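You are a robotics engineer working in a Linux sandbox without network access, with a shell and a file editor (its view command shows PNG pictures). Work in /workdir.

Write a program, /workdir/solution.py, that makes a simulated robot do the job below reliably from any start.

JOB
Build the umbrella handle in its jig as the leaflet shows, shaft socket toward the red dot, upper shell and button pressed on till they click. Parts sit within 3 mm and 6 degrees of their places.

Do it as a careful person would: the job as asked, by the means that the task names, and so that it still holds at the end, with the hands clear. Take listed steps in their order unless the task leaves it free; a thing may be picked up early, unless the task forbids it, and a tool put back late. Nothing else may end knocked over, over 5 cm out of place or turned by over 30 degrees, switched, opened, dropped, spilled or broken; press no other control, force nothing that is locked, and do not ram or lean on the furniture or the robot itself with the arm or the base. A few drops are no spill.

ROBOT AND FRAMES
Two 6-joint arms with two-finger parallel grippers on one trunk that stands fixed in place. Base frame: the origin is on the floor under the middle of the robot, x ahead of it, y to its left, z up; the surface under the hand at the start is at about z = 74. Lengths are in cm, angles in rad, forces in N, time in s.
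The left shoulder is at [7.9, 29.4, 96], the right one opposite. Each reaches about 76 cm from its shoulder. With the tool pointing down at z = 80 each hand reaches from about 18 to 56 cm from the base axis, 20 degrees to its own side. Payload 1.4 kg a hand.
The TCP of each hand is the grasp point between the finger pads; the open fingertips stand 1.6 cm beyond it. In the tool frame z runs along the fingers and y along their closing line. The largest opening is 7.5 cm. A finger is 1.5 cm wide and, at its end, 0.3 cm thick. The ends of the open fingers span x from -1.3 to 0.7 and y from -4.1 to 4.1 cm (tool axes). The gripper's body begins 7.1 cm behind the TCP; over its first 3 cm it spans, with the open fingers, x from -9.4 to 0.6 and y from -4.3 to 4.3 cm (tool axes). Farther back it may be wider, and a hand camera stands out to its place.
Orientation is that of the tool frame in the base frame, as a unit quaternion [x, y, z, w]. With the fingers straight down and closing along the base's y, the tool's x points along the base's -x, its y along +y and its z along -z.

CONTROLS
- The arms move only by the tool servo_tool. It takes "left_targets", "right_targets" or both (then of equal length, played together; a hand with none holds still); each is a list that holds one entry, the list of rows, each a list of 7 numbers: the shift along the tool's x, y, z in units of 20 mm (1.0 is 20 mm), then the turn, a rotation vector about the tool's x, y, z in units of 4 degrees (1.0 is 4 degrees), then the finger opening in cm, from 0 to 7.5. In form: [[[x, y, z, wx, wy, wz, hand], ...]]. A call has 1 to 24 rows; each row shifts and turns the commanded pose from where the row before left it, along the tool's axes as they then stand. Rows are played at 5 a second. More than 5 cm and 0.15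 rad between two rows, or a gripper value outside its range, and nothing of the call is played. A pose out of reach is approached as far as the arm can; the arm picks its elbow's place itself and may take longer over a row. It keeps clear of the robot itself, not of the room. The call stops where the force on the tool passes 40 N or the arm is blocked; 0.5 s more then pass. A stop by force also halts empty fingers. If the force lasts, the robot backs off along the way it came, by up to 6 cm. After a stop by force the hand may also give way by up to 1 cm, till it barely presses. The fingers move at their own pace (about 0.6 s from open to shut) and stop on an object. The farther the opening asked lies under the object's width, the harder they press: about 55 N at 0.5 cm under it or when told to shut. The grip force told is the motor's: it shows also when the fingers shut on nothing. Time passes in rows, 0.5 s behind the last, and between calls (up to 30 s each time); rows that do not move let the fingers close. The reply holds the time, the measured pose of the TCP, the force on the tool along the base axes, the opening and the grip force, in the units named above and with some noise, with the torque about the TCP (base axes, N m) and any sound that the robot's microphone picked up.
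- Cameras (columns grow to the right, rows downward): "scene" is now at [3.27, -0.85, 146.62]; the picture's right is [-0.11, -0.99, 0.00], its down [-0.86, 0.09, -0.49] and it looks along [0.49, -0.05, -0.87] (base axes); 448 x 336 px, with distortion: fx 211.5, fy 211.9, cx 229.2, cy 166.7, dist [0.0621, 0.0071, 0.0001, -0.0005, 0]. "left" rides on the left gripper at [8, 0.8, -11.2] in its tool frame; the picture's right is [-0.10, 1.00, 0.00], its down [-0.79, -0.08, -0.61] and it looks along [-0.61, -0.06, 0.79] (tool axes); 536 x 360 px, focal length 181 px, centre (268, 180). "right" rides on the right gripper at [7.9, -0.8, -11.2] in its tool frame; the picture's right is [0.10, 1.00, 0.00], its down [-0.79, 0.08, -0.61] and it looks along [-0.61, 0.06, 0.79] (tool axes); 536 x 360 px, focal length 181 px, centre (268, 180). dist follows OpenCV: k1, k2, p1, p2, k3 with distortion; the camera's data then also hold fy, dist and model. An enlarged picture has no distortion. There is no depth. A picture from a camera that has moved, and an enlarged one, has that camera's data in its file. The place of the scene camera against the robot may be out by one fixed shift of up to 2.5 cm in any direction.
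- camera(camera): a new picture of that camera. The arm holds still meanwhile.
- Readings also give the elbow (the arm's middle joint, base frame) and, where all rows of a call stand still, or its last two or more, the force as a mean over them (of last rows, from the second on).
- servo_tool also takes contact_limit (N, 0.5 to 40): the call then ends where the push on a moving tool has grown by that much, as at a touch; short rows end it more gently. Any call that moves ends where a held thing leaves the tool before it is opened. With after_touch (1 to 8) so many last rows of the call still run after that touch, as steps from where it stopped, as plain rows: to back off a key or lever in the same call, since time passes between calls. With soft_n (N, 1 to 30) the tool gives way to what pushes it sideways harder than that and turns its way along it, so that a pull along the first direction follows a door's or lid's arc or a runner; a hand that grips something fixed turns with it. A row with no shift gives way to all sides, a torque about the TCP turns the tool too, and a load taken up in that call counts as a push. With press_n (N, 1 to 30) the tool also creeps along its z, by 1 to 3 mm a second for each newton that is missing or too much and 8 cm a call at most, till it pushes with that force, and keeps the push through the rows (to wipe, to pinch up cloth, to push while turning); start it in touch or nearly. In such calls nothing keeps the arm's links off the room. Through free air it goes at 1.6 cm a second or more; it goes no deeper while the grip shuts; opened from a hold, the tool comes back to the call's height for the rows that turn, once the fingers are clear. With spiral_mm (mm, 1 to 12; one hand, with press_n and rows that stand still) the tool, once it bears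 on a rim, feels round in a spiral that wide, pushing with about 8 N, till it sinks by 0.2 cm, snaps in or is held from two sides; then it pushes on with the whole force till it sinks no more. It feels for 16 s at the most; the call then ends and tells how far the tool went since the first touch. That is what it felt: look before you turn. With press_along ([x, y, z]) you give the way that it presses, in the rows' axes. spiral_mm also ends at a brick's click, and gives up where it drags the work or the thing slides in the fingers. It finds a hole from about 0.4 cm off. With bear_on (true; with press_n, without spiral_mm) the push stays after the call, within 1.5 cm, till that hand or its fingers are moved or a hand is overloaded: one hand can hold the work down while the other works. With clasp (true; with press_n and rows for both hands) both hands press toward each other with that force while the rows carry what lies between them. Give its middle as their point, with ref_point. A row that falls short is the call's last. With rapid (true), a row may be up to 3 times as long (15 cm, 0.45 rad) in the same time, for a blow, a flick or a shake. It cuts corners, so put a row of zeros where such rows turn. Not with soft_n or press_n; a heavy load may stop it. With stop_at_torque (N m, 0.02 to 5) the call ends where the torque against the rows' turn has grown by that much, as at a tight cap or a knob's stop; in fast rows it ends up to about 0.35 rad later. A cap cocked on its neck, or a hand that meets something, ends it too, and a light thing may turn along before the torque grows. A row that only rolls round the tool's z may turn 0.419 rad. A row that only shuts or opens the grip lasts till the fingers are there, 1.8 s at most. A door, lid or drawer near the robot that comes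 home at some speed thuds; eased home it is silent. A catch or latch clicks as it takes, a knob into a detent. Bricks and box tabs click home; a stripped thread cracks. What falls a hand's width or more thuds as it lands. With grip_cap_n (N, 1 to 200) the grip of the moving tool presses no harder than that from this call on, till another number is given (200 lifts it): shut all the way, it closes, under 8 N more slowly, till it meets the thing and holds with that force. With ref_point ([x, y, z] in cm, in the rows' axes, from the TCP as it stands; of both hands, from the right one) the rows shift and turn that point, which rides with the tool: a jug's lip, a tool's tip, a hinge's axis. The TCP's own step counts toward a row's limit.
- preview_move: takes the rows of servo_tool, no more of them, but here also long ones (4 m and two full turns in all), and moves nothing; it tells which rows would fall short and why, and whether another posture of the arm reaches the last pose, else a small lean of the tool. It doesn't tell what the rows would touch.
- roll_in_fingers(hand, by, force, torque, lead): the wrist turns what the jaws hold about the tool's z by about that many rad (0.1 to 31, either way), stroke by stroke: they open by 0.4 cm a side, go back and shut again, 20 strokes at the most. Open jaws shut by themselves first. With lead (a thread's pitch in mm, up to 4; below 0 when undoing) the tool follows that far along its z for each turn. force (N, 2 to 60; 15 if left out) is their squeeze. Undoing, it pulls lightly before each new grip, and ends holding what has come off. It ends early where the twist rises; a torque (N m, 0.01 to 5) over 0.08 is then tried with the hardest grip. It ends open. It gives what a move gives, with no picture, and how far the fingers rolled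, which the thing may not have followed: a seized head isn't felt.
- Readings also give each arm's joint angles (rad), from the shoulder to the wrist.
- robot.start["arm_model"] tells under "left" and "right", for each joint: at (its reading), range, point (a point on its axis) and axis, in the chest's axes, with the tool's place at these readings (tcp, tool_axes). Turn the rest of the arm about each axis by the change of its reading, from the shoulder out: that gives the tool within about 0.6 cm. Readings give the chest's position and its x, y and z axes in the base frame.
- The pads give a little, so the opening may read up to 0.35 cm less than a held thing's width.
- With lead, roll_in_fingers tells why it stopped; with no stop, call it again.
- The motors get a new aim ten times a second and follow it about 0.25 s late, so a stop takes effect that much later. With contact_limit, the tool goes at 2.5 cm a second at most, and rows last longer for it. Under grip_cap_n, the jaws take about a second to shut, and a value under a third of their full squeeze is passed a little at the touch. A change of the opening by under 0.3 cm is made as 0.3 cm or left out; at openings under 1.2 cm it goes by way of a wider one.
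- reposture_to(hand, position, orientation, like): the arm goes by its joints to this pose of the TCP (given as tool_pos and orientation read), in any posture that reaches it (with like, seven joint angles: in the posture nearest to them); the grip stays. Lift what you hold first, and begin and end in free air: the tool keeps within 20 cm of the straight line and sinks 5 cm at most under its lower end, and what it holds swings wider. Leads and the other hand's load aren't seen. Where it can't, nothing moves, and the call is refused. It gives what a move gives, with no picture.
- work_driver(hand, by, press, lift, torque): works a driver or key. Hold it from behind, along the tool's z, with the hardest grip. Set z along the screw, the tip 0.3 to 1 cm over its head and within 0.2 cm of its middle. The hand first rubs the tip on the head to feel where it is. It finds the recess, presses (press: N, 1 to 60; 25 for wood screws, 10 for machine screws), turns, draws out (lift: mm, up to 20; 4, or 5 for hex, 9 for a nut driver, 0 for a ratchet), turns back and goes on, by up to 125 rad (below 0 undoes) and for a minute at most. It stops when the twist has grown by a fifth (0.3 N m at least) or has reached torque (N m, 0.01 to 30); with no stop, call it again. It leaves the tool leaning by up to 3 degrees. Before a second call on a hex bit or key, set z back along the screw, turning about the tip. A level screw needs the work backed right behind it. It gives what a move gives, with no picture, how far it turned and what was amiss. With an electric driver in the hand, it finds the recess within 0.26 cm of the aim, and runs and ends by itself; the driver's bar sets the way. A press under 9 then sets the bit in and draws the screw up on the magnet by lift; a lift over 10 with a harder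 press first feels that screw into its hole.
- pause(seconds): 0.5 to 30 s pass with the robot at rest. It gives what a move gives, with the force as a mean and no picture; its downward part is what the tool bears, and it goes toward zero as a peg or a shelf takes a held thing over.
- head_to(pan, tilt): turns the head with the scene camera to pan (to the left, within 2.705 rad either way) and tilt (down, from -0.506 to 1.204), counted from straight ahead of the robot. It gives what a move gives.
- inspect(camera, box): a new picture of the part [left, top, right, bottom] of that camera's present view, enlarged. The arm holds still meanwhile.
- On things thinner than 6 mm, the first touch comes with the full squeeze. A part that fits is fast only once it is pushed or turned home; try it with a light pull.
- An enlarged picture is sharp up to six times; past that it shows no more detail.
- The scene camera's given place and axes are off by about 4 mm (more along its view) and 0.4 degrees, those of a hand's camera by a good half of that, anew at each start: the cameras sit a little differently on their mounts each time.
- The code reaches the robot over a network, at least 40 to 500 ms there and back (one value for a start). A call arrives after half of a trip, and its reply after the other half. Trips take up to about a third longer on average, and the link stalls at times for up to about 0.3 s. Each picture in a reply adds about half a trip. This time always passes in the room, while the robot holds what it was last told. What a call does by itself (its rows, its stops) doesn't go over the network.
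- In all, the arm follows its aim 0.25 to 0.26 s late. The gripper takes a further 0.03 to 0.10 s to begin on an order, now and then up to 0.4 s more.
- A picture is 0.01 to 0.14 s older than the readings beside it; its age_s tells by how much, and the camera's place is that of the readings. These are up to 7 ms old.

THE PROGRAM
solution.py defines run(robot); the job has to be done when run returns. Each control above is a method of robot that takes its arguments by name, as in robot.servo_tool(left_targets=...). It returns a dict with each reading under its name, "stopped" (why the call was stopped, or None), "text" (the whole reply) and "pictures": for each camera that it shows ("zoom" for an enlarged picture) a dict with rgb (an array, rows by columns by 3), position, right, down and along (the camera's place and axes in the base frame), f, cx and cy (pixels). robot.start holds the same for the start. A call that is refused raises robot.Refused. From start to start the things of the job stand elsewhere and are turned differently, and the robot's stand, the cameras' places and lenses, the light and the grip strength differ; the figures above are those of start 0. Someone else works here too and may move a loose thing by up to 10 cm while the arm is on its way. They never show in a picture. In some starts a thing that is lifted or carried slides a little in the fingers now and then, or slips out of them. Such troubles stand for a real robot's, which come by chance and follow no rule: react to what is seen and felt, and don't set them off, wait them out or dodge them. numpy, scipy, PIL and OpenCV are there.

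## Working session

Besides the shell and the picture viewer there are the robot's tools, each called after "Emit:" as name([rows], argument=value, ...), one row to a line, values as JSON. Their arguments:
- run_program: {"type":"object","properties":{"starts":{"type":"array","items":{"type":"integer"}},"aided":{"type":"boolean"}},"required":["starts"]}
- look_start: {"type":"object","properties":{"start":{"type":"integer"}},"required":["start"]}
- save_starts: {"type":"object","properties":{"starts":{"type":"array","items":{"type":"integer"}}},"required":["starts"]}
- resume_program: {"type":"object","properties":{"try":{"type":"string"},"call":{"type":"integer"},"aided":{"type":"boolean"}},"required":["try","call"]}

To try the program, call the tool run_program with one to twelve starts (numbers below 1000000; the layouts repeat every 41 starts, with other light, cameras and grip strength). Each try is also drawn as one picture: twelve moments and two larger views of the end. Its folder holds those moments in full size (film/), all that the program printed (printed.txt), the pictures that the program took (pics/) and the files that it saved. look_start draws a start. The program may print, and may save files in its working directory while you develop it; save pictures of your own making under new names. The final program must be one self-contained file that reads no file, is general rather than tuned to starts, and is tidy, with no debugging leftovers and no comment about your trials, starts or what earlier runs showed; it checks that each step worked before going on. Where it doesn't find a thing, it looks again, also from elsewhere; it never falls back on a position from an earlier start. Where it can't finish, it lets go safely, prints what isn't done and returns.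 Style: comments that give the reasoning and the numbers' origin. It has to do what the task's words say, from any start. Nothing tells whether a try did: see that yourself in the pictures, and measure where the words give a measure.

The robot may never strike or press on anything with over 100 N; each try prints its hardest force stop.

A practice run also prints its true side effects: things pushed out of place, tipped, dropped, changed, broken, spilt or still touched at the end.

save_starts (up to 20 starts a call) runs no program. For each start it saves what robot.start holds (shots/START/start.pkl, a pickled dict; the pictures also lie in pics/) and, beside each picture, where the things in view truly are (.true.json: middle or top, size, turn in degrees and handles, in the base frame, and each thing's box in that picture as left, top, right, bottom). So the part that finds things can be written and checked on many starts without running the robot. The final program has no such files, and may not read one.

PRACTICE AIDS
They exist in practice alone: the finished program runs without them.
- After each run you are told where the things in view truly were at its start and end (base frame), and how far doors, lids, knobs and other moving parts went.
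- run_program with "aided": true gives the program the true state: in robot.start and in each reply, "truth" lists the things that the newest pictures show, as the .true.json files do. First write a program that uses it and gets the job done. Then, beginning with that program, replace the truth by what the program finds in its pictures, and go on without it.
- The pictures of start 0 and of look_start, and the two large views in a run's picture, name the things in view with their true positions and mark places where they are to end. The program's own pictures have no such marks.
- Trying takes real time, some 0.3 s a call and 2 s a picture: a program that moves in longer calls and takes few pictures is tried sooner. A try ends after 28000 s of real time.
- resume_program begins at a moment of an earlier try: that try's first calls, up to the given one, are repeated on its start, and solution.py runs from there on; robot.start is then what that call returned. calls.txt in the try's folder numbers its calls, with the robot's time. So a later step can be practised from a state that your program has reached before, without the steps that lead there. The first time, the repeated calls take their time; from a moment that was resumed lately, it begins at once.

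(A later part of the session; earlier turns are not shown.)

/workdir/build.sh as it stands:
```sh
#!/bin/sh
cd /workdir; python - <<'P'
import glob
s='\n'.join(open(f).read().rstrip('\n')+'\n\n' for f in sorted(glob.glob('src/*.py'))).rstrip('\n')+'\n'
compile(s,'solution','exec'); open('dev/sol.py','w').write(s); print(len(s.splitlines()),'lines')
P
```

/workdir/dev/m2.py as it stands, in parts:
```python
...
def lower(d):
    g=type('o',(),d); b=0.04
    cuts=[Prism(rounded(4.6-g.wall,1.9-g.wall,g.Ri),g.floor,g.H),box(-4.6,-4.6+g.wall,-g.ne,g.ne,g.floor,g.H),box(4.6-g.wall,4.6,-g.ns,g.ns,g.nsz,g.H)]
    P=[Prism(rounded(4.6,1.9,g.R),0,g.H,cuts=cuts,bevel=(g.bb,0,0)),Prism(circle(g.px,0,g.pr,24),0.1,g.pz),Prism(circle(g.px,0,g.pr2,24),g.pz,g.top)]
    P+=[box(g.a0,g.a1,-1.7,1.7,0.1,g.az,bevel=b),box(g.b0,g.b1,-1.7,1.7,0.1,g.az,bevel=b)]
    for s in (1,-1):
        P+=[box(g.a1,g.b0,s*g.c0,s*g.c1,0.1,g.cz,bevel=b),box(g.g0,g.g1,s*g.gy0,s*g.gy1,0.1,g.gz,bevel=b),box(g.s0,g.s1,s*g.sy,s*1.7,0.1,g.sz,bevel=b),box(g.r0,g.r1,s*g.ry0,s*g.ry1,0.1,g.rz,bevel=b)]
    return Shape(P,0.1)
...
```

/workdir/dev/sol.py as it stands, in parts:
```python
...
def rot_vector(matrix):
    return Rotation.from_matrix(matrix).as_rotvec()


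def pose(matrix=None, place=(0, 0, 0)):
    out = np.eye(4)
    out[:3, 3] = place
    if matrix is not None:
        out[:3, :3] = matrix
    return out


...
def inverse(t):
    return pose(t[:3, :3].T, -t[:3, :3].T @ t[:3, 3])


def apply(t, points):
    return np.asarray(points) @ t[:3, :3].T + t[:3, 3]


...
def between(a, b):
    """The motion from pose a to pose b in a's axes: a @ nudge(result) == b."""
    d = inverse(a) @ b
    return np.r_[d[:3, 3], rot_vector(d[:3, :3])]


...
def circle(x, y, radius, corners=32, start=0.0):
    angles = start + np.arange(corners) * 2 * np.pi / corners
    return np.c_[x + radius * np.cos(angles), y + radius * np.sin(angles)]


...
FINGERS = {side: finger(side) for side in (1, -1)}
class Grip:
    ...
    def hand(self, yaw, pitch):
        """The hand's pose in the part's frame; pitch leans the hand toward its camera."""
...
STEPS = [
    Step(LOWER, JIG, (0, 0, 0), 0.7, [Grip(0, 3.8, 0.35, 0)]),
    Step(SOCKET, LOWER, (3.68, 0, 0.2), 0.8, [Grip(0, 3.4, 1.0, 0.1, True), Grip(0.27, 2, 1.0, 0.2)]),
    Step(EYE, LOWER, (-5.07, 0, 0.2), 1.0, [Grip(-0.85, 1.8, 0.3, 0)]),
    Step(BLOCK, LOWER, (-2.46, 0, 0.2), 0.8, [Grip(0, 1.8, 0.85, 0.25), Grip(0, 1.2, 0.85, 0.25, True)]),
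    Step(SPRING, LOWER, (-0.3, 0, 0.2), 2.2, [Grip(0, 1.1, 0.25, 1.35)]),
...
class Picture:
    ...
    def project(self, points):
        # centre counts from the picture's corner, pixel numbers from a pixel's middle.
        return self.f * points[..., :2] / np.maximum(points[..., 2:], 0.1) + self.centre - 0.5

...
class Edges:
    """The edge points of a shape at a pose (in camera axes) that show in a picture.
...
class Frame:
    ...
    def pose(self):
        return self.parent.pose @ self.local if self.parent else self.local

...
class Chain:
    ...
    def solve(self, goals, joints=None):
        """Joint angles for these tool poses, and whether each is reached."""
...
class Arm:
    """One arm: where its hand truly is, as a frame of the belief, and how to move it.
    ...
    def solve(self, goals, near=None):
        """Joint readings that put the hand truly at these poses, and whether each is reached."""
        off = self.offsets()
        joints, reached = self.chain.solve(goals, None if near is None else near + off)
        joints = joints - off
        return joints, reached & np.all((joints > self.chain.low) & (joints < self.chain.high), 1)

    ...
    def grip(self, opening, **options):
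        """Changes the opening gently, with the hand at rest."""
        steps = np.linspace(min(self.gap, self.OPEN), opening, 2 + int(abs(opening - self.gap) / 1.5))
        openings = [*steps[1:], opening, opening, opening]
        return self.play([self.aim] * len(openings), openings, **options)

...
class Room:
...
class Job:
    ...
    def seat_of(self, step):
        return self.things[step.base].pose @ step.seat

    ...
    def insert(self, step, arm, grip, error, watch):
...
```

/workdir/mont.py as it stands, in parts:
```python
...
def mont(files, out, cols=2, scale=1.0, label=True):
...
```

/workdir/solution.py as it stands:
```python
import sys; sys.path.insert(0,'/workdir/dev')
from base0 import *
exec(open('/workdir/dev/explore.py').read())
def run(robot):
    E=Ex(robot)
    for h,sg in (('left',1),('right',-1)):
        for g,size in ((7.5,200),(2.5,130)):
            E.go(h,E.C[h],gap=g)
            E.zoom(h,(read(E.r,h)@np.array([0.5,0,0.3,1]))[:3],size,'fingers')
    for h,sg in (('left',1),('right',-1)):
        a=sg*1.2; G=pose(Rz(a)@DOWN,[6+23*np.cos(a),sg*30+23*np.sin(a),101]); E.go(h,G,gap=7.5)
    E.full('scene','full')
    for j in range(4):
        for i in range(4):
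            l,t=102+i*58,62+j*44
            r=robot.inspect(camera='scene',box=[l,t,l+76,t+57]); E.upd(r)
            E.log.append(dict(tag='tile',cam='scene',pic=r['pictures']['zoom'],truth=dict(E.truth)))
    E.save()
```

```bash
cd /workdir; cat src/60*
```

```text
# ----------------------------------------------------------------------------
# Arms
# ----------------------------------------------------------------------------

class Trouble(Exception):
    """A step did not go as planned."""


def nearest_rotation(matrix):
    return Rotation.from_matrix(matrix).as_matrix()


def camera_pose(picture):
    axes = np.c_[picture['right'], picture['down'], picture['along']]
    return pose(nearest_rotation(axes), picture['position'])


def raised(poses, height):
    return shift(z=height) @ poses


class Chain:
    """An arm's six joints after the robot's own model; works on many postures at once."""

    ELBOW, ROLL = 2, 5

    def __init__(self, model, chest):
        self.real = [i for i, axis in enumerate(model['axis']) if any(axis)]
        self.at = np.array(model['at'])[self.real]
        self.low, self.high = np.array(model['range'])[self.real].T
        # The elbow is straight at 0.24 rad; near there the arm loses its hold on distance.
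        self.low[self.ELBOW] = 0.45
        self.points = apply(chest, np.array(model['point'])[self.real])
        self.axes = unit(np.array(model['axis'])[self.real]) @ chest[:3, :3].T
        self.home = chest @ pose(nearest_rotation(np.transpose(model['tool_axes'])), model['tcp'])
        self.foot = self.points[0, :2]

    def forward(self, joints):
        """The tool's poses, and a point on each joint's axis and that axis."""
        moved = np.tile(np.eye(4), (len(joints), 1, 1))
        points, axes = [], []
        for point, axis, angles in zip(self.points, self.axes, (joints - self.at).T):
            points.append(moved[:, :3, :3] @ point + moved[:, :3, 3])
            axes.append(moved[:, :3, :3] @ axis)
            cross, angles = skew(axis), angles[:, None, None]
            step = np.tile(np.eye(4), (len(joints), 1, 1))
            step[:, :3, :3] += np.sin(angles) * cross + (1 - np.cos(angles)) * (cross @ cross)
            step[:, :3, 3] = point - step[:, :3, :3] @ point
            moved = moved @ step
        return moved @ self.home, np.stack(points, 1), np.stack(axes, 1)

    def slopes(self, joints):
        """The tool's poses, and their motion in tool axes for a turn of each joint."""
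        tools, points, axes = self.forward(joints)
        shifts = np.cross(axes, tools[:, None, :3, 3] - points)
        motion = np.concatenate([shifts @ tools[:, :3, :3], axes @ tools[:, :3, :3]], 2)
        return tools, motion.transpose(0, 2, 1)

    def solve(self, goals, joints=None):
        """Joint angles for these tool poses, and whether each is reached."""
        if joints is None:
            # From a middle posture with the tool down, turned and rolled toward the goal.
            away = goals[:, :2, 3] - self.foot
            bearing = np.arctan2(away[:, 1], away[:, 0])
            joints = np.tile([0, 0.5, 1.5, 1.0, np.pi / 2, 0], (len(goals), 1))
            joints[:, 0] = -bearing
            rest = np.linalg.inv(self.forward(joints)[0]) @ goals
            joints[:, self.ROLL] = -np.arctan2(rest[:, 1, 0] - rest[:, 0, 1], rest[:, 0, 0] + rest[:, 1, 1])
        joints = np.clip(np.broadcast_to(joints, (len(goals), 6)), self.low, self.high)
        # A radian counts as 20 cm, about the hand's length.
        scale = np.array([1, 1, 1, 20, 20, 20.0])
        for _ in range(25):
            tools, motion = self.slopes(joints)
            rest = np.linalg.inv(tools) @ goals
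            miss = np.c_[rest[:, :3, 3], rot_vector(rest[:, :3, :3])] * scale
            if np.abs(miss).max() < 1e-3:
                break
            across = motion.transpose(0, 2, 1) * scale
            step = np.linalg.solve(across @ across.transpose(0, 2, 1) + 0.1 * np.eye(6),
                                   across @ miss[..., None])[..., 0]
            step /= np.maximum(1, np.abs(step).max(1, keepdims=True) / 0.4)
            joints = np.clip(joints + step, self.low, self.high)
        return joints, np.abs(miss).max(1) < 0.02

    def strain(self, joints):
        """A cost that grows near the joints' ends and with a straight elbow."""
        spare = np.minimum(joints - self.low, self.high - joints)
        return (np.sum(np.maximum(0, 1 - spare / 0.2) ** 2, 1) * 4
                + np.maximum(0, 1.1 - joints[:, self.ELBOW]) ** 2 * 6)

    def loads(self, joints):
        """Each joint's torque in N m from the weight beyond it, with guessed masses."""
        tools, points, axes = (each[0] for each in self.forward(joints[None]))
        masses = [(points[1:3].mean(0), 1.4), (points[2:4].mean(0), 1.0), (points[4], 0.45),
                  (points[5], 0.4), (apply(tools, (-4, 0, -10)), 0.6)]
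        return np.array([sum(axes[i] @ np.cross(place - points[i], (0, 0, -0.098 * mass))
                             for place, mass in masses[max(i - 1, 0):]) for i in range(6)])


class Arm:
    """One arm: where its hand truly is, as a frame of the belief, and how to move it.

    The joints stand off their readings by a fixed offset, by a give under
    weight and by a rest that changes with the posture.
    """

    OFFSET, GIVE, REST = 0.03, 0.003, 0.004
    OPEN = 7.5

    def __init__(self, robot, belief, side):
        self.robot, self.belief, self.side = robot, belief, side
        start = robot.start
        chest = pose(nearest_rotation(np.transpose(start['chest axes'])), start['chest position'])
        self.chain = Chain(start['arm_model'][side], chest)
        self.errors = np.zeros(18)
        self.slot = belief.enrol(self, np.repeat([self.OFFSET, self.GIVE, self.REST], 6))
        self.joints = np.array(start[side + '_joint angles'])[self.chain.real]
        self.read(start)
        self.aim, self.opening = self.reading, self.OPEN
        self.mount = inverse(self.reading) @ camera_pose(start['pictures'][side])
        self.camera = Camera(self, self.mount, np.repeat([0.25, 0.003], 3), side, start)
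        self.calibrated, self.held = False, None

    def read(self, reply):
        matrix = Rotation.from_quat(reply[self.side + '_orientation']).as_matrix()
        self.gap = reply[self.side + '_finger_gap']
        self.follow(pose(matrix, reply[self.side + '_tool_pos']))

    def follow(self, reading):
        self.reading, before = reading, self.joints
        self.joints = self.chain.solve(reading[None], before)[0][0]
        keep = np.exp(-np.linalg.norm(self.joints - before))
        self.errors[12:] *= keep
        rest = slice(self.slot.start + 12, self.slot.stop)
        self.belief.loosen(rest, np.full(6, self.REST * np.sqrt(1 - keep ** 2)), keep)

    def bend(self, joints):
        """The motion from read to true hand at these joint readings, and its slope."""
        by_error = np.hstack([np.eye(6), np.diag(self.chain.loads(joints)), np.eye(6)])
        tools, motion = self.chain.slopes(np.array([joints, joints + by_error @ self.errors]))
        return tools[1] @ inverse(tools[0]), motion[1] @ by_error

    def locate(self):
        bend, by_error = self.bend(self.joints)
        slope = np.zeros((6, len(self.belief.covariance)))
        slope[:, self.slot] = by_error
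        return bend @ self.reading, slope

    @property
    def pose(self):
        return self.bend(self.joints)[0] @ self.reading

    def correct(self, step):
        self.errors += step

    def offsets(self):
        """How far the joints stand off their readings now; good to 2 mm for other postures."""
        return self.errors[:6] + self.errors[6:12] * self.chain.loads(self.joints) + self.errors[12:]

    def solve(self, goals, near=None):
        """Joint readings that put the hand truly at these poses, and whether each is reached."""
        off = self.offsets()
        joints, reached = self.chain.solve(goals, None if near is None else near + off)
        joints = joints - off
        return joints, reached & np.all((joints > self.chain.low) & (joints < self.chain.high), 1)

    def as_read(self, goal, near=None):
        """What the readings will say when the hand is truly at goal."""
        joints = self.joints if near is None else near
        for _ in range(2):
            reading = inverse(self.bend(joints)[0]) @ goal
            joints = self.chain.solve(reading[None], joints)[0][0]
        return reading

    def play(self, aims, openings=None, **options):
        """Aims at these poses in turn, one a row; returns the last reply."""
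        openings = [self.opening] * len(aims) if openings is None else openings
        for first in range(0, len(aims), 24):
            rows = []
            for aim, self.opening in zip(aims[first:first + 24], openings[first:]):
                step, self.aim = between(self.aim, aim), aim
                rows.append([*map(float, step[:3] / 2), *map(float, np.degrees(step[3:]) / 4),
                             float(self.opening)])
            reply = self.robot.servo_tool(**{self.side + '_targets': [rows]}, **options)
            self.read(reply)
            if reply['stopped'] or options.get('press_n'):
                # The robot has chosen its own aim, close to where the hand is.
                self.aim = self.reading
            if reply['stopped']:
                raise Trouble(f"the {self.side} arm was stopped: {reply['stopped']}")
        return reply

    def glide(self, aim, pace=0.8, rest=3):
        """Aims along a straight line at up to pace cm a row, then rests; the joints need a second."""
        step = between(self.aim, aim)
        count = int(np.ceil(max(np.linalg.norm(step[:3]), 20 * np.linalg.norm(step[3:]), 1e-3) / pace))
        aims = [self.aim @ nudge(step * (row + 1) / count) for row in range(count)]
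        return self.play(aims + [aim] * rest)

    def move(self, goal, **options):
        return self.glide(self.as_read(goal), **options)

    def grip(self, opening, **options):
        """Changes the opening gently, with the hand at rest."""
        steps = np.linspace(min(self.gap, self.OPEN), opening, 2 + int(abs(opening - self.gap) / 1.5))
        openings = [*steps[1:], opening, opening, opening]
        return self.play([self.aim] * len(openings), openings, **options)

    def fingers(self):
        """Both fingers as (shape, pose in the hand)."""
        return [(shape, shift(y=side * self.gap / 2)) for side, shape in FINGERS.items()]


class Camera(Frame):
    """A camera as a frame of the belief; table is the bare table's colour as it sees it."""

    def __init__(self, arm_or_head, mount, spread, name, start):
        super().__init__(arm_or_head.belief, arm_or_head, mount, spread)
        lens = start['pictures'][name]
        self.name, self.f, self.centre = name, lens['f'], np.array([lens['cx'], lens['cy']])
        self.size = np.array(lens['rgb'].shape[1::-1])
        self.table = commonest_colour(lens['rgb'][::4, ::4])

    def box(self, points, margin):
        """The least box that shows these points with a margin in cm, at most six times enlarged."""
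        seen = apply(inverse(self.pose), points)
        if seen[:, 2].min() < 1:
            return None
        pixels = self.f * seen[:, :2] / seen[:, 2:] + self.centre
        middle = (pixels.min(0) + pixels.max(0)) / 2
        span = np.ptp(pixels, axis=0) + 2 * margin * self.f / seen[:, 2].mean()
        size = self.size * np.clip((span / self.size).max(), 1 / 5.9, 1)
        corner = np.clip(middle - size / 2, 0, self.size - size)
        return [int(value) for value in (*corner, *(corner + size))]
```

```bash
cd /workdir; cat src/70*
```

```text
# ----------------------------------------------------------------------------
# The room: where things are, what the cameras say of them, and safe ways
# ----------------------------------------------------------------------------

class Thing(Frame):
    """A part somewhere in the room; it counts once it has been seen."""

    def __init__(self, belief, part):
        super().__init__(belief)
        self.part, self.seen = part, False


def finger_points():
    """Points on a finger's skin, close together near the tip: x, y from the pad, z."""
    points = []
    for z in (1.6, 1.3, 1, 0.6, 0.1, -0.5, -1.1, -2, -3, -4, -5, -6.2):
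        back = np.interp(-z, (-1.6, 2, 6.2), (-0.45, -4, -9.4))
        thick = np.interp(-z, (-1.6, 1.1, 6.5), (0.3, 0.77, 3.0))
        points += itertools.product(np.linspace(0.6, back, 4 if z > 0 else 6), (0, thick), [z])
    return np.array(points)


FINGER_POINTS = finger_points()
# Balls (x, y, z, radius) round the gripper's rail and motor and the camera, with 0.5 cm to spare.
HAND_BALLS = np.array(
    [(x, y, -8.5, 2.3) for x in (-8, -4.4, -0.8) for y in (-3.3, 0, 3.3)]
    + [(-4.4, 0, -12, 3.8), (-4.4, 0, -16.5, 4), (2, 0, -12.5, 1.5), (5, 0, -12.5, 1.5), (8.7, 0, -12.1, 3)])
# The parts boxes are the tallest loose things on the table.
CLUTTER_HEIGHT = 4.3


class Room:
    def __init__(self, robot):
        self.robot, self.belief = robot, Belief()
        self.table = Frame(self.belief, None, shift(z=TABLE), (0, 0, 0.2, 0, 0, 0))
        self.arms = [Arm(robot, self.belief, side) for side in ('left', 'right')]
        # The head's given place may be out by 2.5 cm, its axes by 0.4 degrees.
        self.head = Frame(self.belief, None, camera_pose(robot.start['pictures']['scene']))
        self.scene = Camera(self.head, np.eye(4), np.repeat([1.5, 0.008], 3), 'scene', robot.start)
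        self.things = {part: Thing(self.belief, part)
                       for part in (JIG, LEAFLET, *(step.part for step in STEPS))}
        self.overview = self.free = self.clutter = None

    def other(self, arm):
        return self.arms[arm is self.arms[0]]

    # ---- Seeing

    def bodies(self, camera, skip=None):
        """All known shapes with their poses in a camera's axes."""
        found = [(thing.part, thing.pose) for thing in self.things.values()
                 if thing.seen and thing is not skip]
        found += [(shape, arm.pose @ where) for arm in self.arms for shape, where in arm.fingers()]
        back = inverse(camera.pose)
        return [(shape, back @ where) for shape, where in found]

    def in_front(self, camera, thing, margin=1.0):
        """The bodies that may hide some of thing from camera."""
        middle = apply(inverse(camera.pose) @ thing.pose, thing.part.middle)
        near = []
        for shape, where in self.bodies(camera, thing):
            centre = apply(where, shape.middle)
            nearest = np.clip(centre @ middle / (middle @ middle), 0, 1) * middle
            if np.linalg.norm(centre - nearest) < shape.radius + thing.part.radius + margin:
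                near.append((shape, where))
        return near

    def snap(self, camera, points, margin):
        """An enlarged picture of these points and margin cm round them."""
        box = camera.box(points, margin)
        if box is None:
            return None
        zoom = self.robot.inspect(camera=camera.name, box=box)['pictures']['zoom']
        rgb, centre = zoom['rgb'], (zoom['cx'], zoom['cy'])
        if camera is not self.scene:
            arm = camera.parent
            arm.follow(camera_pose(zoom) @ inverse(arm.mount))
            self.balance(camera, Picture(rgb, zoom['f'], centre))
        return Picture((rgb + DARK) / camera.table, zoom['f'], centre)

    def balance(self, camera, raw):
        """Takes the table's colour from where a picture should show nothing else."""
        if self.free is None:
            return
        pixels = np.mgrid[5:raw.size[0]:12, 5:raw.size[1]:12].reshape(2, -1).T
        rays, eye = raw.rays(pixels), camera.pose
        places = apply(eye, rays * (TABLE - eye[2, 3]) / np.minimum(rays @ eye[2, :3], -0.01)[:, None])
        bare = TableView.lookup(self.free, places) > 0.7
        for shape, where in self.bodies(camera):
            back = inverse(where)
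            bare &= np.isinf(shape.first_hit(back[:3, 3], rays @ back[:3, :3].T))
        if bare.sum() > 60:
            camera.table = commonest_colour(raw.colours[pixels[bare, 1], pixels[bare, 0]])

    def observe(self, camera, picture, thing, least=0.6):
        """Looks for thing where it is expected, and believes the fit if it is a good one."""
        if picture is None:
            return False
        expected, covariance = self.belief.expect(camera, thing)
        fit = search_near(picture, thing.part, expected, covariance, self.in_front(camera, thing))
        off = between(expected, fit.pose)
        # 40 is far more than chance gives to six errors, each in its standard deviations.
        good = fit.support >= least and fit.colour > 0.25 and off @ np.linalg.solve(covariance, off) < 40
        if good:
            self.belief.accept(camera, thing, fit)
        return good

    def look(self, camera, thing, least=0.6):
        """Takes a picture just large enough for thing, and observes it."""
        doubt = np.sqrt(np.linalg.eigvalsh(self.belief.expect(camera, thing)[1][:3, :3])[-1])
        picture = self.snap(camera, apply(thing.pose, thing.part.corners), 0.4 + 2.5 * doubt)
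        return self.observe(camera, picture, thing, least)

    def calibrate(self, arm):
        """Finds how the camera sits on the hand from the fingers' outline at three openings."""
        views = []
        for opening in (1.5, 4.5, arm.OPEN):
            arm.grip(opening)
            tips = [(0, side * opening / 2, z) for side in (1, -1) for z in (1.6, -1.5)]
            picture = self.snap(arm.camera, apply(arm.pose, tips), 1.2)
            views += [(picture, shape, where, ()) for shape, where in arm.fingers()]
        expected, covariance = self.belief.expect(arm.camera, arm)
        fit = Fit(views, expected, expected, covariance, (30, 22, 15, 10, 6, 4, 3, 2))
        if fit.support > 0.7:
            self.belief.accept(arm.camera, arm, fit)
            arm.calibrated = True

    def lay_down(self, thing, where, doubt):
        """Believes that thing lies on the table about there, within doubt cm."""
        local = inverse(self.table.pose) @ where
        thing.seen = True
        thing.restart(self.table, local, np.zeros(6))
        self.let_slide(thing, doubt, doubt / thing.part.radius)

    def let_slide(self, thing, doubt, twist):
        """Allows that thing has moved on its level by about doubt cm and twist rad."""
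        back = adjoint(pose(thing.pose[:3, :3].T))
        spread = back @ np.diag([doubt, doubt, 0.01, 0.003, 0.003, min(twist, 0.2)])
        self.belief.covariance[thing.slot, thing.slot] += spread @ spread.T

    def find(self, camera, picture, part, least=0.75):
        """Searches all the table in a picture for part, where no other thing is known to be."""
        thing = self.things[part]
        view = TableView(picture, camera.pose, self.table.pose[2, 3])
        rests = [shift(z=JIG_PLATE if part is JIG else 0)]
        allowed = np.ones(view.bare.shape)
        for other in self.things.values():
            if other.seen and other is not thing:
                allowed *= view.distance_to(other.part, other.pose) > 0.3
        score, where, rest = view.search(part, rests, allowed)
        if score < least:
            return False
        # Its distance is better told by the table that it lies on than by its size.
        middle, eye = apply(where, part.middle), view.camera[:3, 3]
        height = view.level + apply(rest, part.middle)[2]
        middle = eye + (middle - eye) * (height - eye[2]) / (middle[2] - eye[2])
        level = turn(z=yaw_of(where @ inverse(rest))) @ rest
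        self.lay_down(thing, shift(*(middle - level[:3, :3] @ part.middle)) @ pose(level[:3, :3]), 3.0)
        if part is JIG:
            thing.loosen((0, 0, 0.1, 0, 0, 0))
        expected, covariance = self.belief.expect(camera, thing)
        self.belief.accept(camera, thing, fit_part(picture, part, inverse(view.camera) @ where,
                                                   expected, covariance))
        return True

    def take_overview(self):
        """The table round where the head looks, stitched from twelve enlargements."""
        corners = itertools.product((-105, -35, 35), (-92, -44, 4, 52))
        boxes = [np.tile(self.scene.centre + corner, 2) + (0, 0, 80, 60) for corner in corners]
        tiles = [self.robot.inspect(camera='scene', box=[int(v) for v in box])['pictures']['zoom']
                 for box in boxes]
        self.head.local = camera_pose(tiles[0])
        rgb, f, centre = stitch(tiles)
        u, v = centre.astype(int)
        self.scene.table = commonest_colour(rgb[v - 120:v + 200:4, u - 200:u + 250:4])
        self.overview = Picture((rgb + DARK) / self.scene.table, f, centre)

    def find_leaflet(self):
        """The leaflet stands behind the jig, 7 to 13 cm from its middle."""
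        leaflet = self.things[LEAFLET]
        self.lay_down(leaflet, self.things[JIG].pose @ shift(4, 10, -JIG_PLATE), 0)
        leaflet.loosen((4, 3, 0.7, 0.02, 0.01, 0.04))
        if not self.observe(self.scene, self.overview, leaflet):
            leaflet.local = leaflet.local @ shift(y=-3)

    def chart(self):
        """Maps, in cm, how far each place is from what is not bare table, and from clutter."""
        view = TableView(self.overview, self.scene.pose, self.table.pose[2, 3])
        _, labels = cv2.connectedComponents(
            cv2.morphologyEx(np.uint8(view.bare > 0.7), cv2.MORPH_OPEN, np.ones((5, 5), np.uint8)))
        jig = view.distance_to(JIG, self.things[JIG].pose) < 4
        table = labels == np.bincount(labels[jig & (labels > 0)], minlength=2).argmax()
        self.free = cv2.distanceTransform(np.uint8(table), cv2.DIST_L2, 5) * view.CELL
        # A box is coloured at its foot and its top; that takes off its slant in the picture.
        solid = [cv2.morphologyEx(np.uint8(view.lay_out(self.overview.colourful(), height) > 0.5),
                                  cv2.MORPH_CLOSE, np.ones((25, 25), np.uint8)) for height in (0.3, 3.8)]
        # Parts are too small or too low to leave 3 cm square of it.
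        clutter = cv2.morphologyEx(solid[0] & solid[1] & ~table, cv2.MORPH_OPEN, np.ones((15, 15), np.uint8))
        for part in (LOWER, UPPER, LEAFLET):
            clutter &= view.distance_to(part, self.things[part].pose) > 2
        self.clutter = cv2.distanceTransform(1 - clutter, cv2.DIST_L2, 5) * view.CELL

    # ---- Keeping clear

    def balls(self, arm, joints, openings, held=None):
        """Balls round an arm in each posture: centres and radii. held: (part, pose in hand)."""
        tools, points, _ = arm.chain.forward(joints + arm.offsets())
        wide = np.broadcast_to(openings, len(joints))[:, None, None] * (0, 0.5, 0)
        local = [(FINGER_POINTS + wide) * (1, side, 1) for side in (1, -1)]
        local.append(np.broadcast_to(HAND_BALLS[:, :3], (len(joints), len(HAND_BALLS), 3)))
        radii = [np.zeros(2 * len(FINGER_POINTS)), HAND_BALLS[:, 3]]
        if held:
            skin = apply(held[1], held[0].point[::max(1, len(held[0].point) // 60)])
            local.append(np.broadcast_to(skin, (len(joints), *skin.shape)))
            radii.append(np.zeros(len(skin)))
        centres = [np.concatenate(local, 1) @ tools[:, :3, :3].transpose(0, 2, 1) + tools[:, None, :3, 3]]
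        for start, end in ((2, 3), (3, 4)):
            parts = np.linspace(0, 1, 7 if start == 2 else 2)[:, None]
            centres.append(points[:, None, start] * (1 - parts) + points[:, None, end] * parts)
            radii.append(np.full(len(parts), 4.5))
        return np.concatenate(centres, 1), np.concatenate(radii)

    def clearance(self, arm, joints, openings, held=None, skip=(), mind_other=True):
        """For each posture, the least gap between the arm and anything, up to 3 cm."""
        centres, radii = self.balls(arm, joints, openings, held)
        points = centres.reshape(-1, 3)
        heights = points[:, 2] - self.table.pose[2, 3]
        # Fingertips are meant to come close to the table.
        gaps = heights + 0.4
        if self.clutter is not None:
            gaps = np.minimum(gaps, np.maximum(TableView.lookup(self.clutter, points), heights - CLUTTER_HEIGHT))
        reach = np.tile(radii, len(joints)) + 3
        for thing in self.things.values():
            if thing.seen and thing not in skip and thing is not arm.held:
                local = apply(inverse(thing.pose), points)
                near = np.maximum(thing.part.low - local, local - thing.part.high).max(1) < reach
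                if near.any():
                    gaps[near] = np.minimum(gaps[near], thing.part.depth(local[near]))
        gaps = gaps.reshape(len(joints), -1) - radii
        if mind_other:
            other = self.other(arm)
            theirs, their_radii = self.balls(other, other.joints[None], other.gap)
            mine, some = (np.flatnonzero((r > 0) | (np.arange(len(r)) % 12 == 0)) for r in (radii, their_radii))
            apart = np.linalg.norm(centres[:, mine, None] - theirs[0, some], axis=3) - their_radii[some]
            # The robot's own guard wants some room between the arms, too.
            gaps[:, mine] = np.minimum(gaps[:, mine], apart.min(2) - radii[mine] - 3)
        return np.minimum(gaps.min(1), 3)

    def route(self, arm, end, level):
        """Postures on a way up to a level of the TCP, across and down to the end posture."""
        ends = np.array([arm.joints, end])
        tops = arm.chain.forward(ends)[0]
        tops[:, 2, 3] = np.maximum(tops[:, 2, 3], level)
        top_joints = arm.chain.solve(tops, ends)[0]
        corners = [ends[0], *top_joints, ends[1]]
        # 12 cm a second with an empty hand, half of that with a part.
        pace = 1.2 if arm.held else 2.4
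        legs = []
        for start, stop in zip(corners, corners[1:]):
            length = np.linalg.norm((stop - start) * (50, 45, 35, 25, 25, 25))
            if length < 0.05:
                continue
            count = int(1.5 * length / pace) + 2
            parts = (np.arange(count) + 1) / count
            parts = (parts ** 2 * (3 - 2 * parts))[:, None]
            joints = start * (1 - parts) + stop * parts
            tools = arm.chain.forward(joints)[0]
            heights = arm.chain.forward(np.array([start, stop]))[0][:, 2, 3]
            tools[:, 2, 3] = heights[0] + parts[:, 0] * (heights[1] - heights[0])
            legs.append(arm.chain.solve(tools, joints)[0])
        return np.vstack([arm.joints, *legs])

    def travel(self, arm, goal, end=None):
        """Takes the hand to goal by the lowest clear way; a part that slips then falls least."""
        if end is None:
            end, reached = (each[0] for each in arm.solve(goal[None]))
            if not reached:
                raise Trouble(f'the {arm.side} arm does not reach there')
        held = arm.held and (arm.held.part, arm.held.local)
        for level in TABLE + np.array([0, 3.5, 5, 7, 10, 14, 19, 25, 31]):
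            joints = self.route(arm, end, level)
            gaps = self.clearance(arm, joints, arm.gap, held)
            # The hand strays by about 1 cm while it moves; the ends are as near as they are.
            tools = arm.chain.forward(joints)[0]
            from_ends = [np.linalg.norm(tools[:, :3, 3] - tools[i, :3, 3], axis=1) for i in (0, -1)]
            wanted = np.minimum(gaps[0] + 0.2 * from_ends[0], gaps[-1] + 0.2 * from_ends[1]) - 0.3
            if np.all(gaps >= np.minimum(wanted, 1.3 if held else 2.0)):
                last = arm.as_read(goal, end)
                arm.play([*tools[1:-1], last, last, last, last])
                return
        if np.abs(self.other(arm).joints - self.parking(self.other(arm))[1]).max() < 0.2:
            raise Trouble(f'no clear way for the {arm.side} arm')
        self.park(self.other(arm))
        self.travel(arm, goal, end)

    @staticmethod
    def parking(arm):
        """A pose and posture drawn in beside the shoulder, out of the head's view of the table."""
        bearing = 1.2 * np.sign(arm.chain.foot[1])
        goal = shift(*arm.chain.foot, TABLE + 27) @ turn(z=bearing) @ shift(23) @ turn(y=np.pi)
        return goal, arm.solve(goal[None])[0][0]

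    def park(self, arm):
        goal, joints = self.parking(arm)
        if np.abs(arm.joints - joints).max() > 0.1:
            self.travel(arm, goal, joints)

    def viewpoints(self, arm, target, distance, elevations):
        """Reachable, clear hand poses whose camera looks at target past the fingers.

        Returns their poses, postures, costs and lines of sight.
        """
        goals, sights = [], []
        for bearing, elevation, roll in itertools.product(
                np.radians(np.arange(0, 360, 15)), np.radians(elevations), np.radians([0, 45, -45, 90, -90])):
            axes = turn(z=bearing) @ turn(y=np.pi / 2 + elevation) @ turn(z=roll)
            # The line of sight lies 10 degrees off the tool's z, which keeps the fingers out of it.
            goals.append(shift(*target) @ axes @ shift(z=-distance) @ turn(y=0.17) @ shift(*-arm.camera.local[:3, 3]))
            sights.append(axes[:3, 2])
        goals, sights = np.array(goals), np.array(sights)
        joints, reached = arm.solve(goals)
        goals, sights, joints = goals[reached], sights[reached], joints[reached]
        gaps = self.clearance(arm, joints, arm.OPEN) if len(joints) else np.zeros(0)
        costs = arm.chain.strain(joints) + 0.2 * joints[:, arm.chain.ROLL] ** 2 + 3 - gaps
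        clear = gaps > 1.5
        return goals[clear], joints[clear], costs[clear], sights[clear]
```

```bash
cd /workdir; cat src/80*; cat dev/t.py dev/mock.py
```

```text
# ----------------------------------------------------------------------------
# The job
# ----------------------------------------------------------------------------

class Hold:
    """A grip with its hand pose in the part's frame."""

    def __init__(self, grip, yaw, pitch):
        self.grip, self.hand = grip, grip.hand(yaw, pitch)
        # Leaning by 15 degrees sets the pads squarest on a part.
        self.cost = ((pitch - 0.26) / 0.5) ** 2


def holds_of(step):
    # The gripper's body meets the table beyond -25 degrees, its camera beyond 48.
    flips = (0, np.pi) if step.part.turns == 1 else (0,)
    return [Hold(*each) for each in itertools.product(step.grips, flips, np.radians(np.arange(-20, 46, 5)))]


def repeats_of(part):
    """The turns about z that leave a part looking the same."""
    count = part.turns or 24
    return np.array([turn(z=2 * np.pi * i / count) for i in range(count)])


class Job:
    def __init__(self, robot):
        self.room = Room(robot)
        self.arms, self.things = self.room.arms, self.room.things

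    # ---- Finding the things

    def survey(self):
        room = self.room
        for arm in self.arms:
            room.calibrate(arm)
        for arm in self.arms:
            room.park(arm)
        room.take_overview()
        if not room.find(room.scene, room.overview, JIG):
            raise Trouble('the jig is not in sight')
        room.find_leaflet()
        for part in (LOWER, UPPER, BUTTON, EYE, BLOCK, CATCH, SOCKET, SPRING):
            room.find(room.scene, room.overview, part)
        room.chart()
        for arm in self.arms:
            self.learn_arm(arm)
            room.park(arm)
        room.chart()

    def learn_arm(self, arm):
        """Looks at the jig from three sides, which tells the errors of the joints and the head."""
        room, jig = self.room, self.things[JIG]
        used = np.zeros((0, 6))
        for distance, elevations in ((30, (60, 75)), (25, (55, 70)), (23, (45, 60))):
            goals, joints, costs, _ = room.viewpoints(arm, jig.pose[:3, 3], distance, elevations)
            if not len(goals):
                continue
            for old in used:
                costs = costs + 2 * np.exp(-np.linalg.norm(joints - old, axis=1))
            best = costs.argmin()
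            room.travel(arm, goals[best], joints[best])
            used = np.vstack([used, joints[best]])
            room.look(arm.camera, jig)

    # ---- Planning

    def rate(self, arm, hands, openings, skip):
        """The cost of each hand pose (infinite if it cannot be had), and its posture."""
        joints, reached = arm.solve(hands)
        costs = np.full(len(hands), np.inf)
        reached &= arm.solve(raised(hands, 4.0), joints)[1]
        if reached.any():
            openings = np.broadcast_to(openings, len(hands))[reached]
            gaps = self.room.clearance(arm, joints[reached], openings, skip=skip, mind_other=False)
            costs[reached] = np.where(gaps > 0.03, arm.chain.strain(joints[reached])
                                      + 8 * np.maximum(0, 0.6 - gaps), np.inf)
        return costs, joints

    def rate_holds(self, arm, step, holds, where, placing):
        """For each hold on the part at where: the least cost, and the part's turn that gives it."""
        repeats = repeats_of(step.part)
        hands = np.array([raised(where @ repeats @ hold.hand, hold.grip.lift * placing) for hold in holds])
        spare = RELEASE_SPARE if placing else PICK_SPARE
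        openings = np.repeat([hold.grip.width + spare for hold in holds], len(repeats))
        costs = self.rate(arm, hands.reshape(-1, 4, 4), openings, [self.things[step.part]])[0]
        costs = costs.reshape(len(holds), -1)
        return costs.min(1), repeats[costs.argmin(1)]

    def seat_of(self, step):
        return self.things[step.base].pose @ step.seat

    def plan(self, step):
        """The best arm and hold to take the part straight to its seat: cost, arm, hold, turn."""
        holds, options = holds_of(step), []
        for arm in self.arms:
            picks, repeats = self.rate_holds(arm, step, holds, self.things[step.part].pose, False)
            places = self.rate_holds(arm, step, holds, self.seat_of(step), True)[0]
            options += [(pick + place + hold.cost, arm, hold, repeat)
                        for pick, place, hold, repeat in zip(picks, places, holds, repeats)]
        return min(options, key=lambda option: option[0])

    # ---- Handling

    def steer(self, arm, error, tolerance, tries=6):
        """Shifts the hand till error() is within tolerance; the joints stick by a millimetre or two."""
        for _ in range(tries):
            miss = error()
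            if np.all(np.abs(miss) <= tolerance):
                return True
            arm.glide(shift(*0.8 * miss) @ arm.aim)
        return bool(np.all(np.abs(error()) <= tolerance))

    def pick(self, step, arm, hold, repeat):
        room, thing, grip = self.room, self.things[step.part], hold.grip

        def goal(height=0.0):
            return raised(thing.pose @ repeat @ hold.hand, height)

        room.travel(arm, goal(4.0))
        arm.grip(grip.width + PICK_SPARE)
        room.let_slide(thing, 0.2, 0.05)
        if not room.look(arm.camera, thing, 0.7):
            raise Trouble(f'the {step.part.name} is not where it was')
        arm.move(goal(step.part.high[2] - grip.tips + 0.5))
        if not room.look(arm.camera, thing, 0.7):
            raise Trouble(f'the {step.part.name} is not where it was')
        arm.move(goal(0.15), pace=0.4)
        room.look(arm.camera, thing)
        self.steer(arm, lambda: (goal() - arm.pose)[:3, 3], (0.12, 0.12, 0.07))
        room.look(arm.camera, thing)
        arm.grip(max(grip.width - 1.0, 0), grip_cap_n=GRIP_FORCE)
        if not -0.4 < arm.gap - grip.width < 0.2:
            raise Trouble(f'the fingers did not close on the {step.part.name}')
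        thing.hand_over(arm)
        arm.held = thing
        # The jaws have drawn it to their middle and may have turned it a little.
        thing.local = shift(y=-apply(thing.local, (grip.x, 0, step.part.middle[2]))[1]) @ thing.local
        thing.loosen((0.05, 0.05, 0.03, 0.02, 0.02, 0.04))
        arm.move(raised(arm.pose, 2.0), pace=0.5)
        room.look(arm.camera, thing)

    def post_observer(self, arm, step):
        """Brings the other hand's camera to look at the seat from another side."""
        room, helper = self.room, self.room.other(arm)
        target = apply(self.seat_of(step), step.part.middle + (0, 0, step.entry / 2))
        own = unit(target - arm.camera.pose[:3, 3])
        options = []
        for distance in (23, 28):
            goals, joints, costs, sights = room.viewpoints(helper, target, distance, (25, 35, 45))
            # Two lines of sight tell most when they cross at a right angle.
            costs = costs + 6 * (sights @ own) ** 2 + 0.2 * distance
            options += zip(costs, goals, joints)
        if not options:
            return []
        _, goal, joints = min(options, key=lambda option: option[0])
        room.travel(helper, goal, joints)
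        return [helper.camera]

    def place(self, step, arm, grip):
        room, thing, base = self.room, self.things[step.part], self.things[step.base]
        hands = raised(self.seat_of(step) @ repeats_of(step.part) @ inverse(thing.local), grip.lift)
        costs = self.rate(arm, hands, grip.width + RELEASE_SPARE, [thing])[0]
        repeat = repeats_of(step.part)[costs.argmin()]

        def goal(height):
            return raised(self.seat_of(step) @ repeat @ inverse(thing.local), height)

        def error(height):
            return apply(self.seat_of(step), (0, 0, height)) - thing.pose[:3, 3]

        def watch():
            for camera in cameras:
                points = [thing.pose[:3, 3], self.seat_of(step)[:3, 3]]
                picture = room.snap(camera, points, step.part.radius + 0.3)
                room.observe(camera, picture, base)
                room.observe(camera, picture, thing)

        room.travel(arm, goal(step.entry + 2.0))
        cameras = [arm.camera] + self.post_observer(arm, step)
        thing.loosen((0.05, 0.05, 0.05, 0.02, 0.02, 0.02))
        for camera in cameras:
            room.look(camera, self.things[JIG])
        watch()
        arm.move(goal(step.entry + 0.4), pace=0.4)
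        watch()
        self.steer(arm, lambda: error(step.entry + 0.25), (0.04, 0.04, 0.12), 8)
        watch()
        self.insert(step, arm, grip, error, watch)
        arm.aim = arm.reading
        arm.grip(grip.width + RELEASE_SPARE)
        thing.hand_over(base)
        arm.held = None
        thing.restart(base, step.seat @ repeat, (0.06, 0.06, 0.1, 0.03, 0.03, 0.03))
        arm.move(raised(arm.pose, 3.5), pace=0.5)
        watch()
        room.park(room.other(arm))

    def insert(self, step, arm, grip, error, watch):
        for turn_number in range(40):
            miss = error(grip.lift)
            if miss[2] > -0.08:
                return
            pressed = (arm.reading - arm.aim)[2, 3]
            down = 0.0 if pressed > 0.7 else min(0.2, 0.1 - miss[2])
            arm.glide(shift(*0.6 * miss[:2], -down) @ arm.aim, rest=2)
            if pressed > 0.7 and turn_number % 4 == 0:
                watch()
        raise Trouble(f'the {step.part.name} does not go in')

    def install(self, step):
        cost, arm, hold, repeat = self.plan(step)
        if np.isinf(cost):
            raise Trouble(f'no way to take the {step.part.name} to its place')
        self.pick(step, arm, hold, repeat)
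        self.place(step, arm, hold.grip)


# How much wider than a part the fingers open to take it and to let it go.
PICK_SPARE, RELEASE_SPARE = 1.4, 0.5
GRIP_FORCE = 30


def run(robot):
    job = Job(robot)
    job.survey()
    for step in STEPS:
        job.install(step)
import sys,glob,pickle,time,os
sys.path.insert(0,'/workdir'); from mont import mont
from sol import *
np.set_printoptions(precision=3, suppress=True, linewidth=200)
PARTS8=[LOWER,SOCKET,EYE,BLOCK,SPRING,CATCH,UPPER,BUTTON]
def campose(p):
    U,_,V=np.linalg.svd(np.c_[p['right'],p['down'],p['along']]); return pose(U@V,p['position'])
def tpose(t): return shift(*t['centre'][:2],t['foot_top_z'][0])@turn(z=np.radians(t['yaw']))
def tget(truth,part):
    for n,t in truth.items():
        if part.name in n: return t
def bgr(pic,g=180): return np.ascontiguousarray(np.clip(pic.colours*np.array([1.05,1,.82])*g,0,255).astype(np.uint8)[:,:,::-1])
def crop(pic,shape,T,others=(),size=300,txt='',pad=1.25):
    c=pic.project(apply(T,shape.middle)); r=pad*shape.radius*pic.f/T[2,3]; s=size/(2*r)
    A=np.array([[s,0,size/2-s*c[0]],[0,s,size/2-s*c[1]]]); im=cv2.warpAffine(bgr(pic),A,(size,size),flags=cv2.INTER_CUBIC)
    e=Edges(pic,shape,T,others)
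    for (u,v),o in zip(e.pixels*s+A[:,2],e.outline): cv2.circle(im,(int(round(u)),int(round(v))),0,(0,255,0) if o else (255,0,255),-1)
    cv2.putText(im,txt,(2,12),0,0.42,(0,255,255),1); return im
def mosaic(D):
    tiles=[l['pic'] for l in D['log'] if l['tag']=='tile']; rgb,f,c=stitch(tiles); i=c.astype(int)
    tab=commonest_colour(rgb[i[1]-120:i[1]+200:4,i[0]-200:i[0]+250:4])
    return Picture((rgb+DARK)/tab,f,c),campose(tiles[0]),tab
from t import *
import types
class Mock:
    """Offline stand-in: replays a recorded survey, with perfect arms."""
    def __init__(s,D): s.D=D; s.start=D['start']
def offline(f):
    D=pickle.load(open(f,'rb')); job=Job(Mock(D)); room=job.room
    room.overview,room.head.local,_=mosaic(D)
    assert room.find(room.scene,room.overview,JIG); room.find_leaflet()
    ok=[room.find(room.scene,room.overview,p) for p in (LOWER,UPPER,BUTTON,EYE,BLOCK,CATCH,SOCKET,SPRING)]
    room.chart(); return job,D,ok
if __name__=='__main__':
  ims=[]
  for f in sorted(glob.glob('../runs/0[01][90]_*/log.pkl')):
    t0=time.time(); job,D,ok=offline(f); t1=time.time(); room=job.room; out=[]
    for st in STEPS:
        th=job.things[st.part]; c,arm,h,r=job.plan(st); out.append(f'{arm.side[0]}{c:.1f}@{np.degrees(np.arccos(-h.hand[2,2])):.0f}')
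        th.restart(job.things[st.base],st.seat,np.zeros(6))
    print(f[17:-8],all(ok),round(job.things[JIG].pose[2,3],2),room.scene.local[:3,3],*out,round(t1-t0),round(time.time()-t1))
    ims.append(np.uint8(np.dstack([np.clip(room.free*40,0,255),np.clip(room.free*40,0,255),255*(room.clutter==0)]))[::-1,::-1])
  mont(ims,'/workdir/tmp/a.png',4,0.45)
```

View /workdir/start0/pics/000_scene.png

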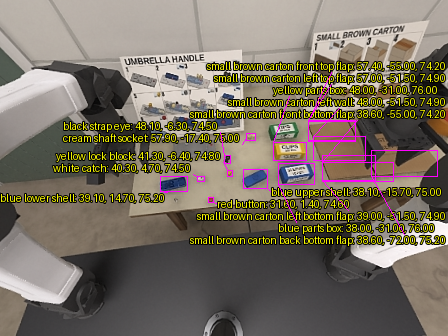

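```bash
cd /workdir; cat > dev/hooks.py <<'E'

# ======================= DEBUG HOOKS (development only) =======================
import sys as _sys, time as _time, traceback as _tb, pickle as _pk, os as _os
np.set_printoptions(precision=3, suppress=True, linewidth=220)
_LOG = open('log.txt', 'w')
_S = dict(n=0, calls=0, clock=0.0, truth={}, reply=None, img=0)
_os.makedirs('ov', exist_ok=True)
def _log(*a):
    print(f"[{_S['calls']:4d} {_S['clock']:7.1f}]", *a, file=_LOG); _LOG.flush()
class _Proxy:
    def __init__(s, r): s._r = r; s.start = r.start; s.Refused = r.Refused
    def __getattr__(s, name):
        f = getattr(s._r, name)
        def g(**k):
            rep = f(**k); _S['calls'] += 1; _S['reply'] = rep
            _S['clock'] = rep.get('clock', _S['clock'])
            if rep.get('truth'):
                tr = rep['truth']
                _S['truth'].update(tr if isinstance(tr, dict) else {t['name']: t for t in tr})
            if name != 'inspect':
                opt = {a: b for a, b in k.items() if 'targets' not in a}
                side = 'left' if 'left_targets' in k else 'right'
                extra = [l for l in rep['text'].splitlines() if any(w in l.lower() for w in ('sound', 'click', 'thud', 'stop', 'short', 'slid', 'left the', 'heard', 'crack'))]
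                if opt or rep['stopped'] or extra or _S.get('verbose'):
                    _log('   ', name, side, opt, 'STOP' if rep['stopped'] else '', rep['stopped'] or '', extra, 'pos', rep.get(side + '_tool_pos'), 'F', rep.get(side + '_mean force', rep.get(side + '_ft_force')), 'gap', rep.get(side + '_finger_gap'), rep.get(side + '_gripper_force'))
            return rep
        return g
def _bgr(pic, g=180): return np.ascontiguousarray(np.clip(pic.colours * np.array([1.05, 1, .82]) * g, 0, 255).astype(np.uint8)[:, :, ::-1])
def _crop(pic, shape, T, T0, others=(), size=360, txt='', pad=1.35):
    c = pic.project(apply(T, shape.middle)); r = pad * shape.radius * pic.f / T[2, 3] + 6; s = size / (2 * r)
    A = np.array([[s, 0, size / 2 - s * c[0]], [0, s, size / 2 - s * c[1]]]); im = cv2.warpAffine(_bgr(pic), A, (size, size), flags=cv2.INTER_CUBIC)
    e = Edges(pic, shape, T, others)
    for (u, v), o in zip(e.pixels * s + A[:, 2], e.outline): cv2.circle(im, (int(round(u)), int(round(v))), 1 if size > 500 else 0, (0, 255, 0) if o else (255, 0, 255), -1)
    for i, t in enumerate(txt.split('\n')): cv2.putText(im, t, (2, 12 + 14 * i), 0, 0.42, (0, 255, 255), 1)
    return im
def _truth(part):
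    for n, t in _S['truth'].items():
        if part.name in n: return t
def _terr(thing):
    t = _truth(thing.part)
    if not t: return ''
    c = apply(thing.pose, thing.part.corners); m = (c.min(0) + c.max(0)) / 2
    return f"est-true {m - t['centre']}"
_search_near = search_near
def search_near(picture, part, expected, covariance, others=()):
    fit = _search_near(picture, part, expected, covariance, others); _S['fit'] = (fit, expected, covariance, others); return fit
_observe = Room.observe
def _obs(self, camera, picture, thing, *a, **k):
    _S['fit'] = None
    good = _observe(self, camera, picture, thing, *a, **k)
    if _S['fit'] is None:
        _log('observe', camera.name, thing.part.name, 'no picture'); return good
    fit, exp, cov, others = _S['fit']; off = between(exp, fit.pose); _S['img'] += 1
    m = off @ np.linalg.solve(cov, off)
    _log(f"#{_S['img']:03d} {camera.name:5s} {thing.part.name:12s} {'ok ' if good else 'BAD'} sup {fit.support:.2f} col {fit.colour:.2f} share {fit.share:.2f} chi {m:5.1f} d {fit.pose[2,3]:.0f} off {off[:3]} {np.degrees(off[3:]).round(1)}", _terr(thing) if _S.get('terr') else '')
    name = f"ov/{_S['img']:03d}"
    cv2.imwrite(name + '.jpg', _crop(picture, thing.part, fit.pose, exp, others, txt=f"#{_S['img']} {camera.name} {thing.part.name} {'ok' if good else 'BAD'}\nsup {fit.support:.2f} col {fit.colour:.2f} chi {m:.0f}"), [1, 92])
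    names = {id(v): k for k, v in globals().items() if isinstance(v, Shape)}; names.update({id(v): k for k, v in FINGERS.items()})
    _pk.dump(dict(col=np.float16(picture.colours), f=picture.f, c=picture.centre, part=names[id(thing.part)], exp=exp, cov=cov, fit=fit.pose, cam=camera.pose, camname=camera.name, good=good,
                  others=[(names[id(s)], w) for s, w in others], truth=dict(_S['truth'])), open(name + '.pkl', 'wb'))
    return good
Room.observe = _obs
def _wrap(cls, name, show=lambda *a, **k: ''):
    f = getattr(cls, name, None)
    if f is None: return
    def g(*a, **k):
        _log('>>', name, show(*a, **k)); t0 = _time.process_time()
        try: r = f(*a, **k)
        except Trouble as e:
            _log('<< TROUBLE in', name, e); raise
        if isinstance(r, (bool, np.bool_)): _log('<<', name, r)
        return r
    setattr(cls, name, g)
def _desc(*a, **k):
    out = []
    for x in a[1:]:
        if isinstance(x, Step): out.append(x.part.name)
        elif isinstance(x, Part): out.append(x.name)
        elif isinstance(x, Thing): out.append(x.part.name)
        elif isinstance(x, Arm): out.append(x.side)
        elif isinstance(x, Camera): out.append(x.name)
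        elif isinstance(x, Hold): out.append(f'w{x.grip.width} pitch {np.degrees(np.arccos(-x.hand[2,2])):.0f}')
        elif isinstance(x, np.ndarray) and x.shape == (4, 4): out.append(str(x[:3, 3].round(1)))
    return ' '.join(out)
for _c, _ns in ((Room, 'calibrate travel find take_overview'), (Job, ' '.join(n for n in vars(Job) if not n.startswith('_') and not n.startswith('rate') and n not in ('seat_of', 'steer') and callable(getattr(Job, n))))):
    for _n in _ns.split(): _wrap(_c, _n, _desc)
_glide = Arm.glide
def _gl(self, aim, *a, **k):
    r = _glide(self, aim, *a, **k); rep = _S['reply']
    d = (self.reading - self.aim)[:3, 3]; job = _S.get('job'); rel = ''
    if self.held and job:
        st = [s for s in STEPS if s.part is self.held.part][0]; T = inverse(job.seat_of(st)) @ self.held.pose
        if np.linalg.norm(T[:3, 3]) < 6: rel = f'rel {T[:3,3]} {np.degrees(rot_vector(T[:3,:3])).round(1)}'
    _log('    glide', self.side, self.pose[:3, 3].round(2), 'read-aim', d.round(2), 'F', rep.get(self.side + '_mean force'), 'gap', self.gap, rel)
    return r
Arm.glide = _gl
_init = Job.__init__
def _ini(self, *a): _init(self, *a); _S['job'] = self
Job.__init__ = _ini
_run = run
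def run(robot):
    t0 = _time.time()
    try: _run(_Proxy(robot))
    except Exception as e:
        _log(_tb.format_exc()); print('EXC', repr(e)[:200])
    print('calls', _S['calls'], 'clock', round(_S['clock']), 'real', round(_time.time() - t0), 'cpu', round(_time.process_time()))
E
cat > mk.sh <<'E'
#!/bin/sh
# dev build: solution.py = program + hooks + optional extra
cd /workdir; ./build.sh && cat dev/sol.py dev/hooks.py $1 > solution.py && python -c "import solution"
E
chmod +x mk.sh
cat > dev/ov.py <<'E'
import sys,glob,cv2,os
sys.path.insert(0,'/workdir'); from mont import mont
run=sorted(glob.glob('/workdir/runs/'+sys.argv[1]+'*'))[-1]
ids=[]
for a in sys.argv[2].split(','):
    ids+=list(range(int(a.split('-')[0]),int(a.split('-')[-1])+1))
ims=[cv2.imread(f'{run}/ov/{i:03d}.jpg') for i in ids if os.path.exists(f'{run}/ov/{i:03d}.jpg')]
if os.path.exists('/workdir/tmp/a.png'): os.remove('/workdir/tmp/a.png')
mont(ims,'/workdir/tmp/a.png',int(sys.argv[3]) if len(sys.argv)>3 else 4,float(sys.argv[4]) if len(sys.argv)>4 else 1)
E
cat mont.py; ./mk.sh
```

```text
import sys, cv2, numpy as np
def mont(files, out, cols=2, scale=1.0, label=True):
    ims=[]
    for f in files:
        im=cv2.imread(f) if isinstance(f,str) else f.copy()
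        if scale!=1: im=cv2.resize(im,None,fx=scale,fy=scale,interpolation=cv2.INTER_CUBIC if scale>1 else cv2.INTER_AREA)
        if label and isinstance(f,str): cv2.putText(im,f.split('/')[-1][:-4],(3,14),0,0.5,(0,255,255),1)
        ims.append(im)
    h=max(i.shape[0] for i in ims); w=max(i.shape[1] for i in ims)
    rows=(len(ims)+cols-1)//cols
    M=np.zeros((rows*h,cols*w,3),np.uint8)
    for k,i in enumerate(ims):
        M[k//cols*h:k//cols*h+i.shape[0],k%cols*w:k%cols*w+i.shape[1]]=i
    cv2.imwrite(out,M)
if __name__=='__main__':
    mont(sys.argv[4:], sys.argv[1], int(sys.argv[2]), float(sys.argv[3]))
1618 lines
```

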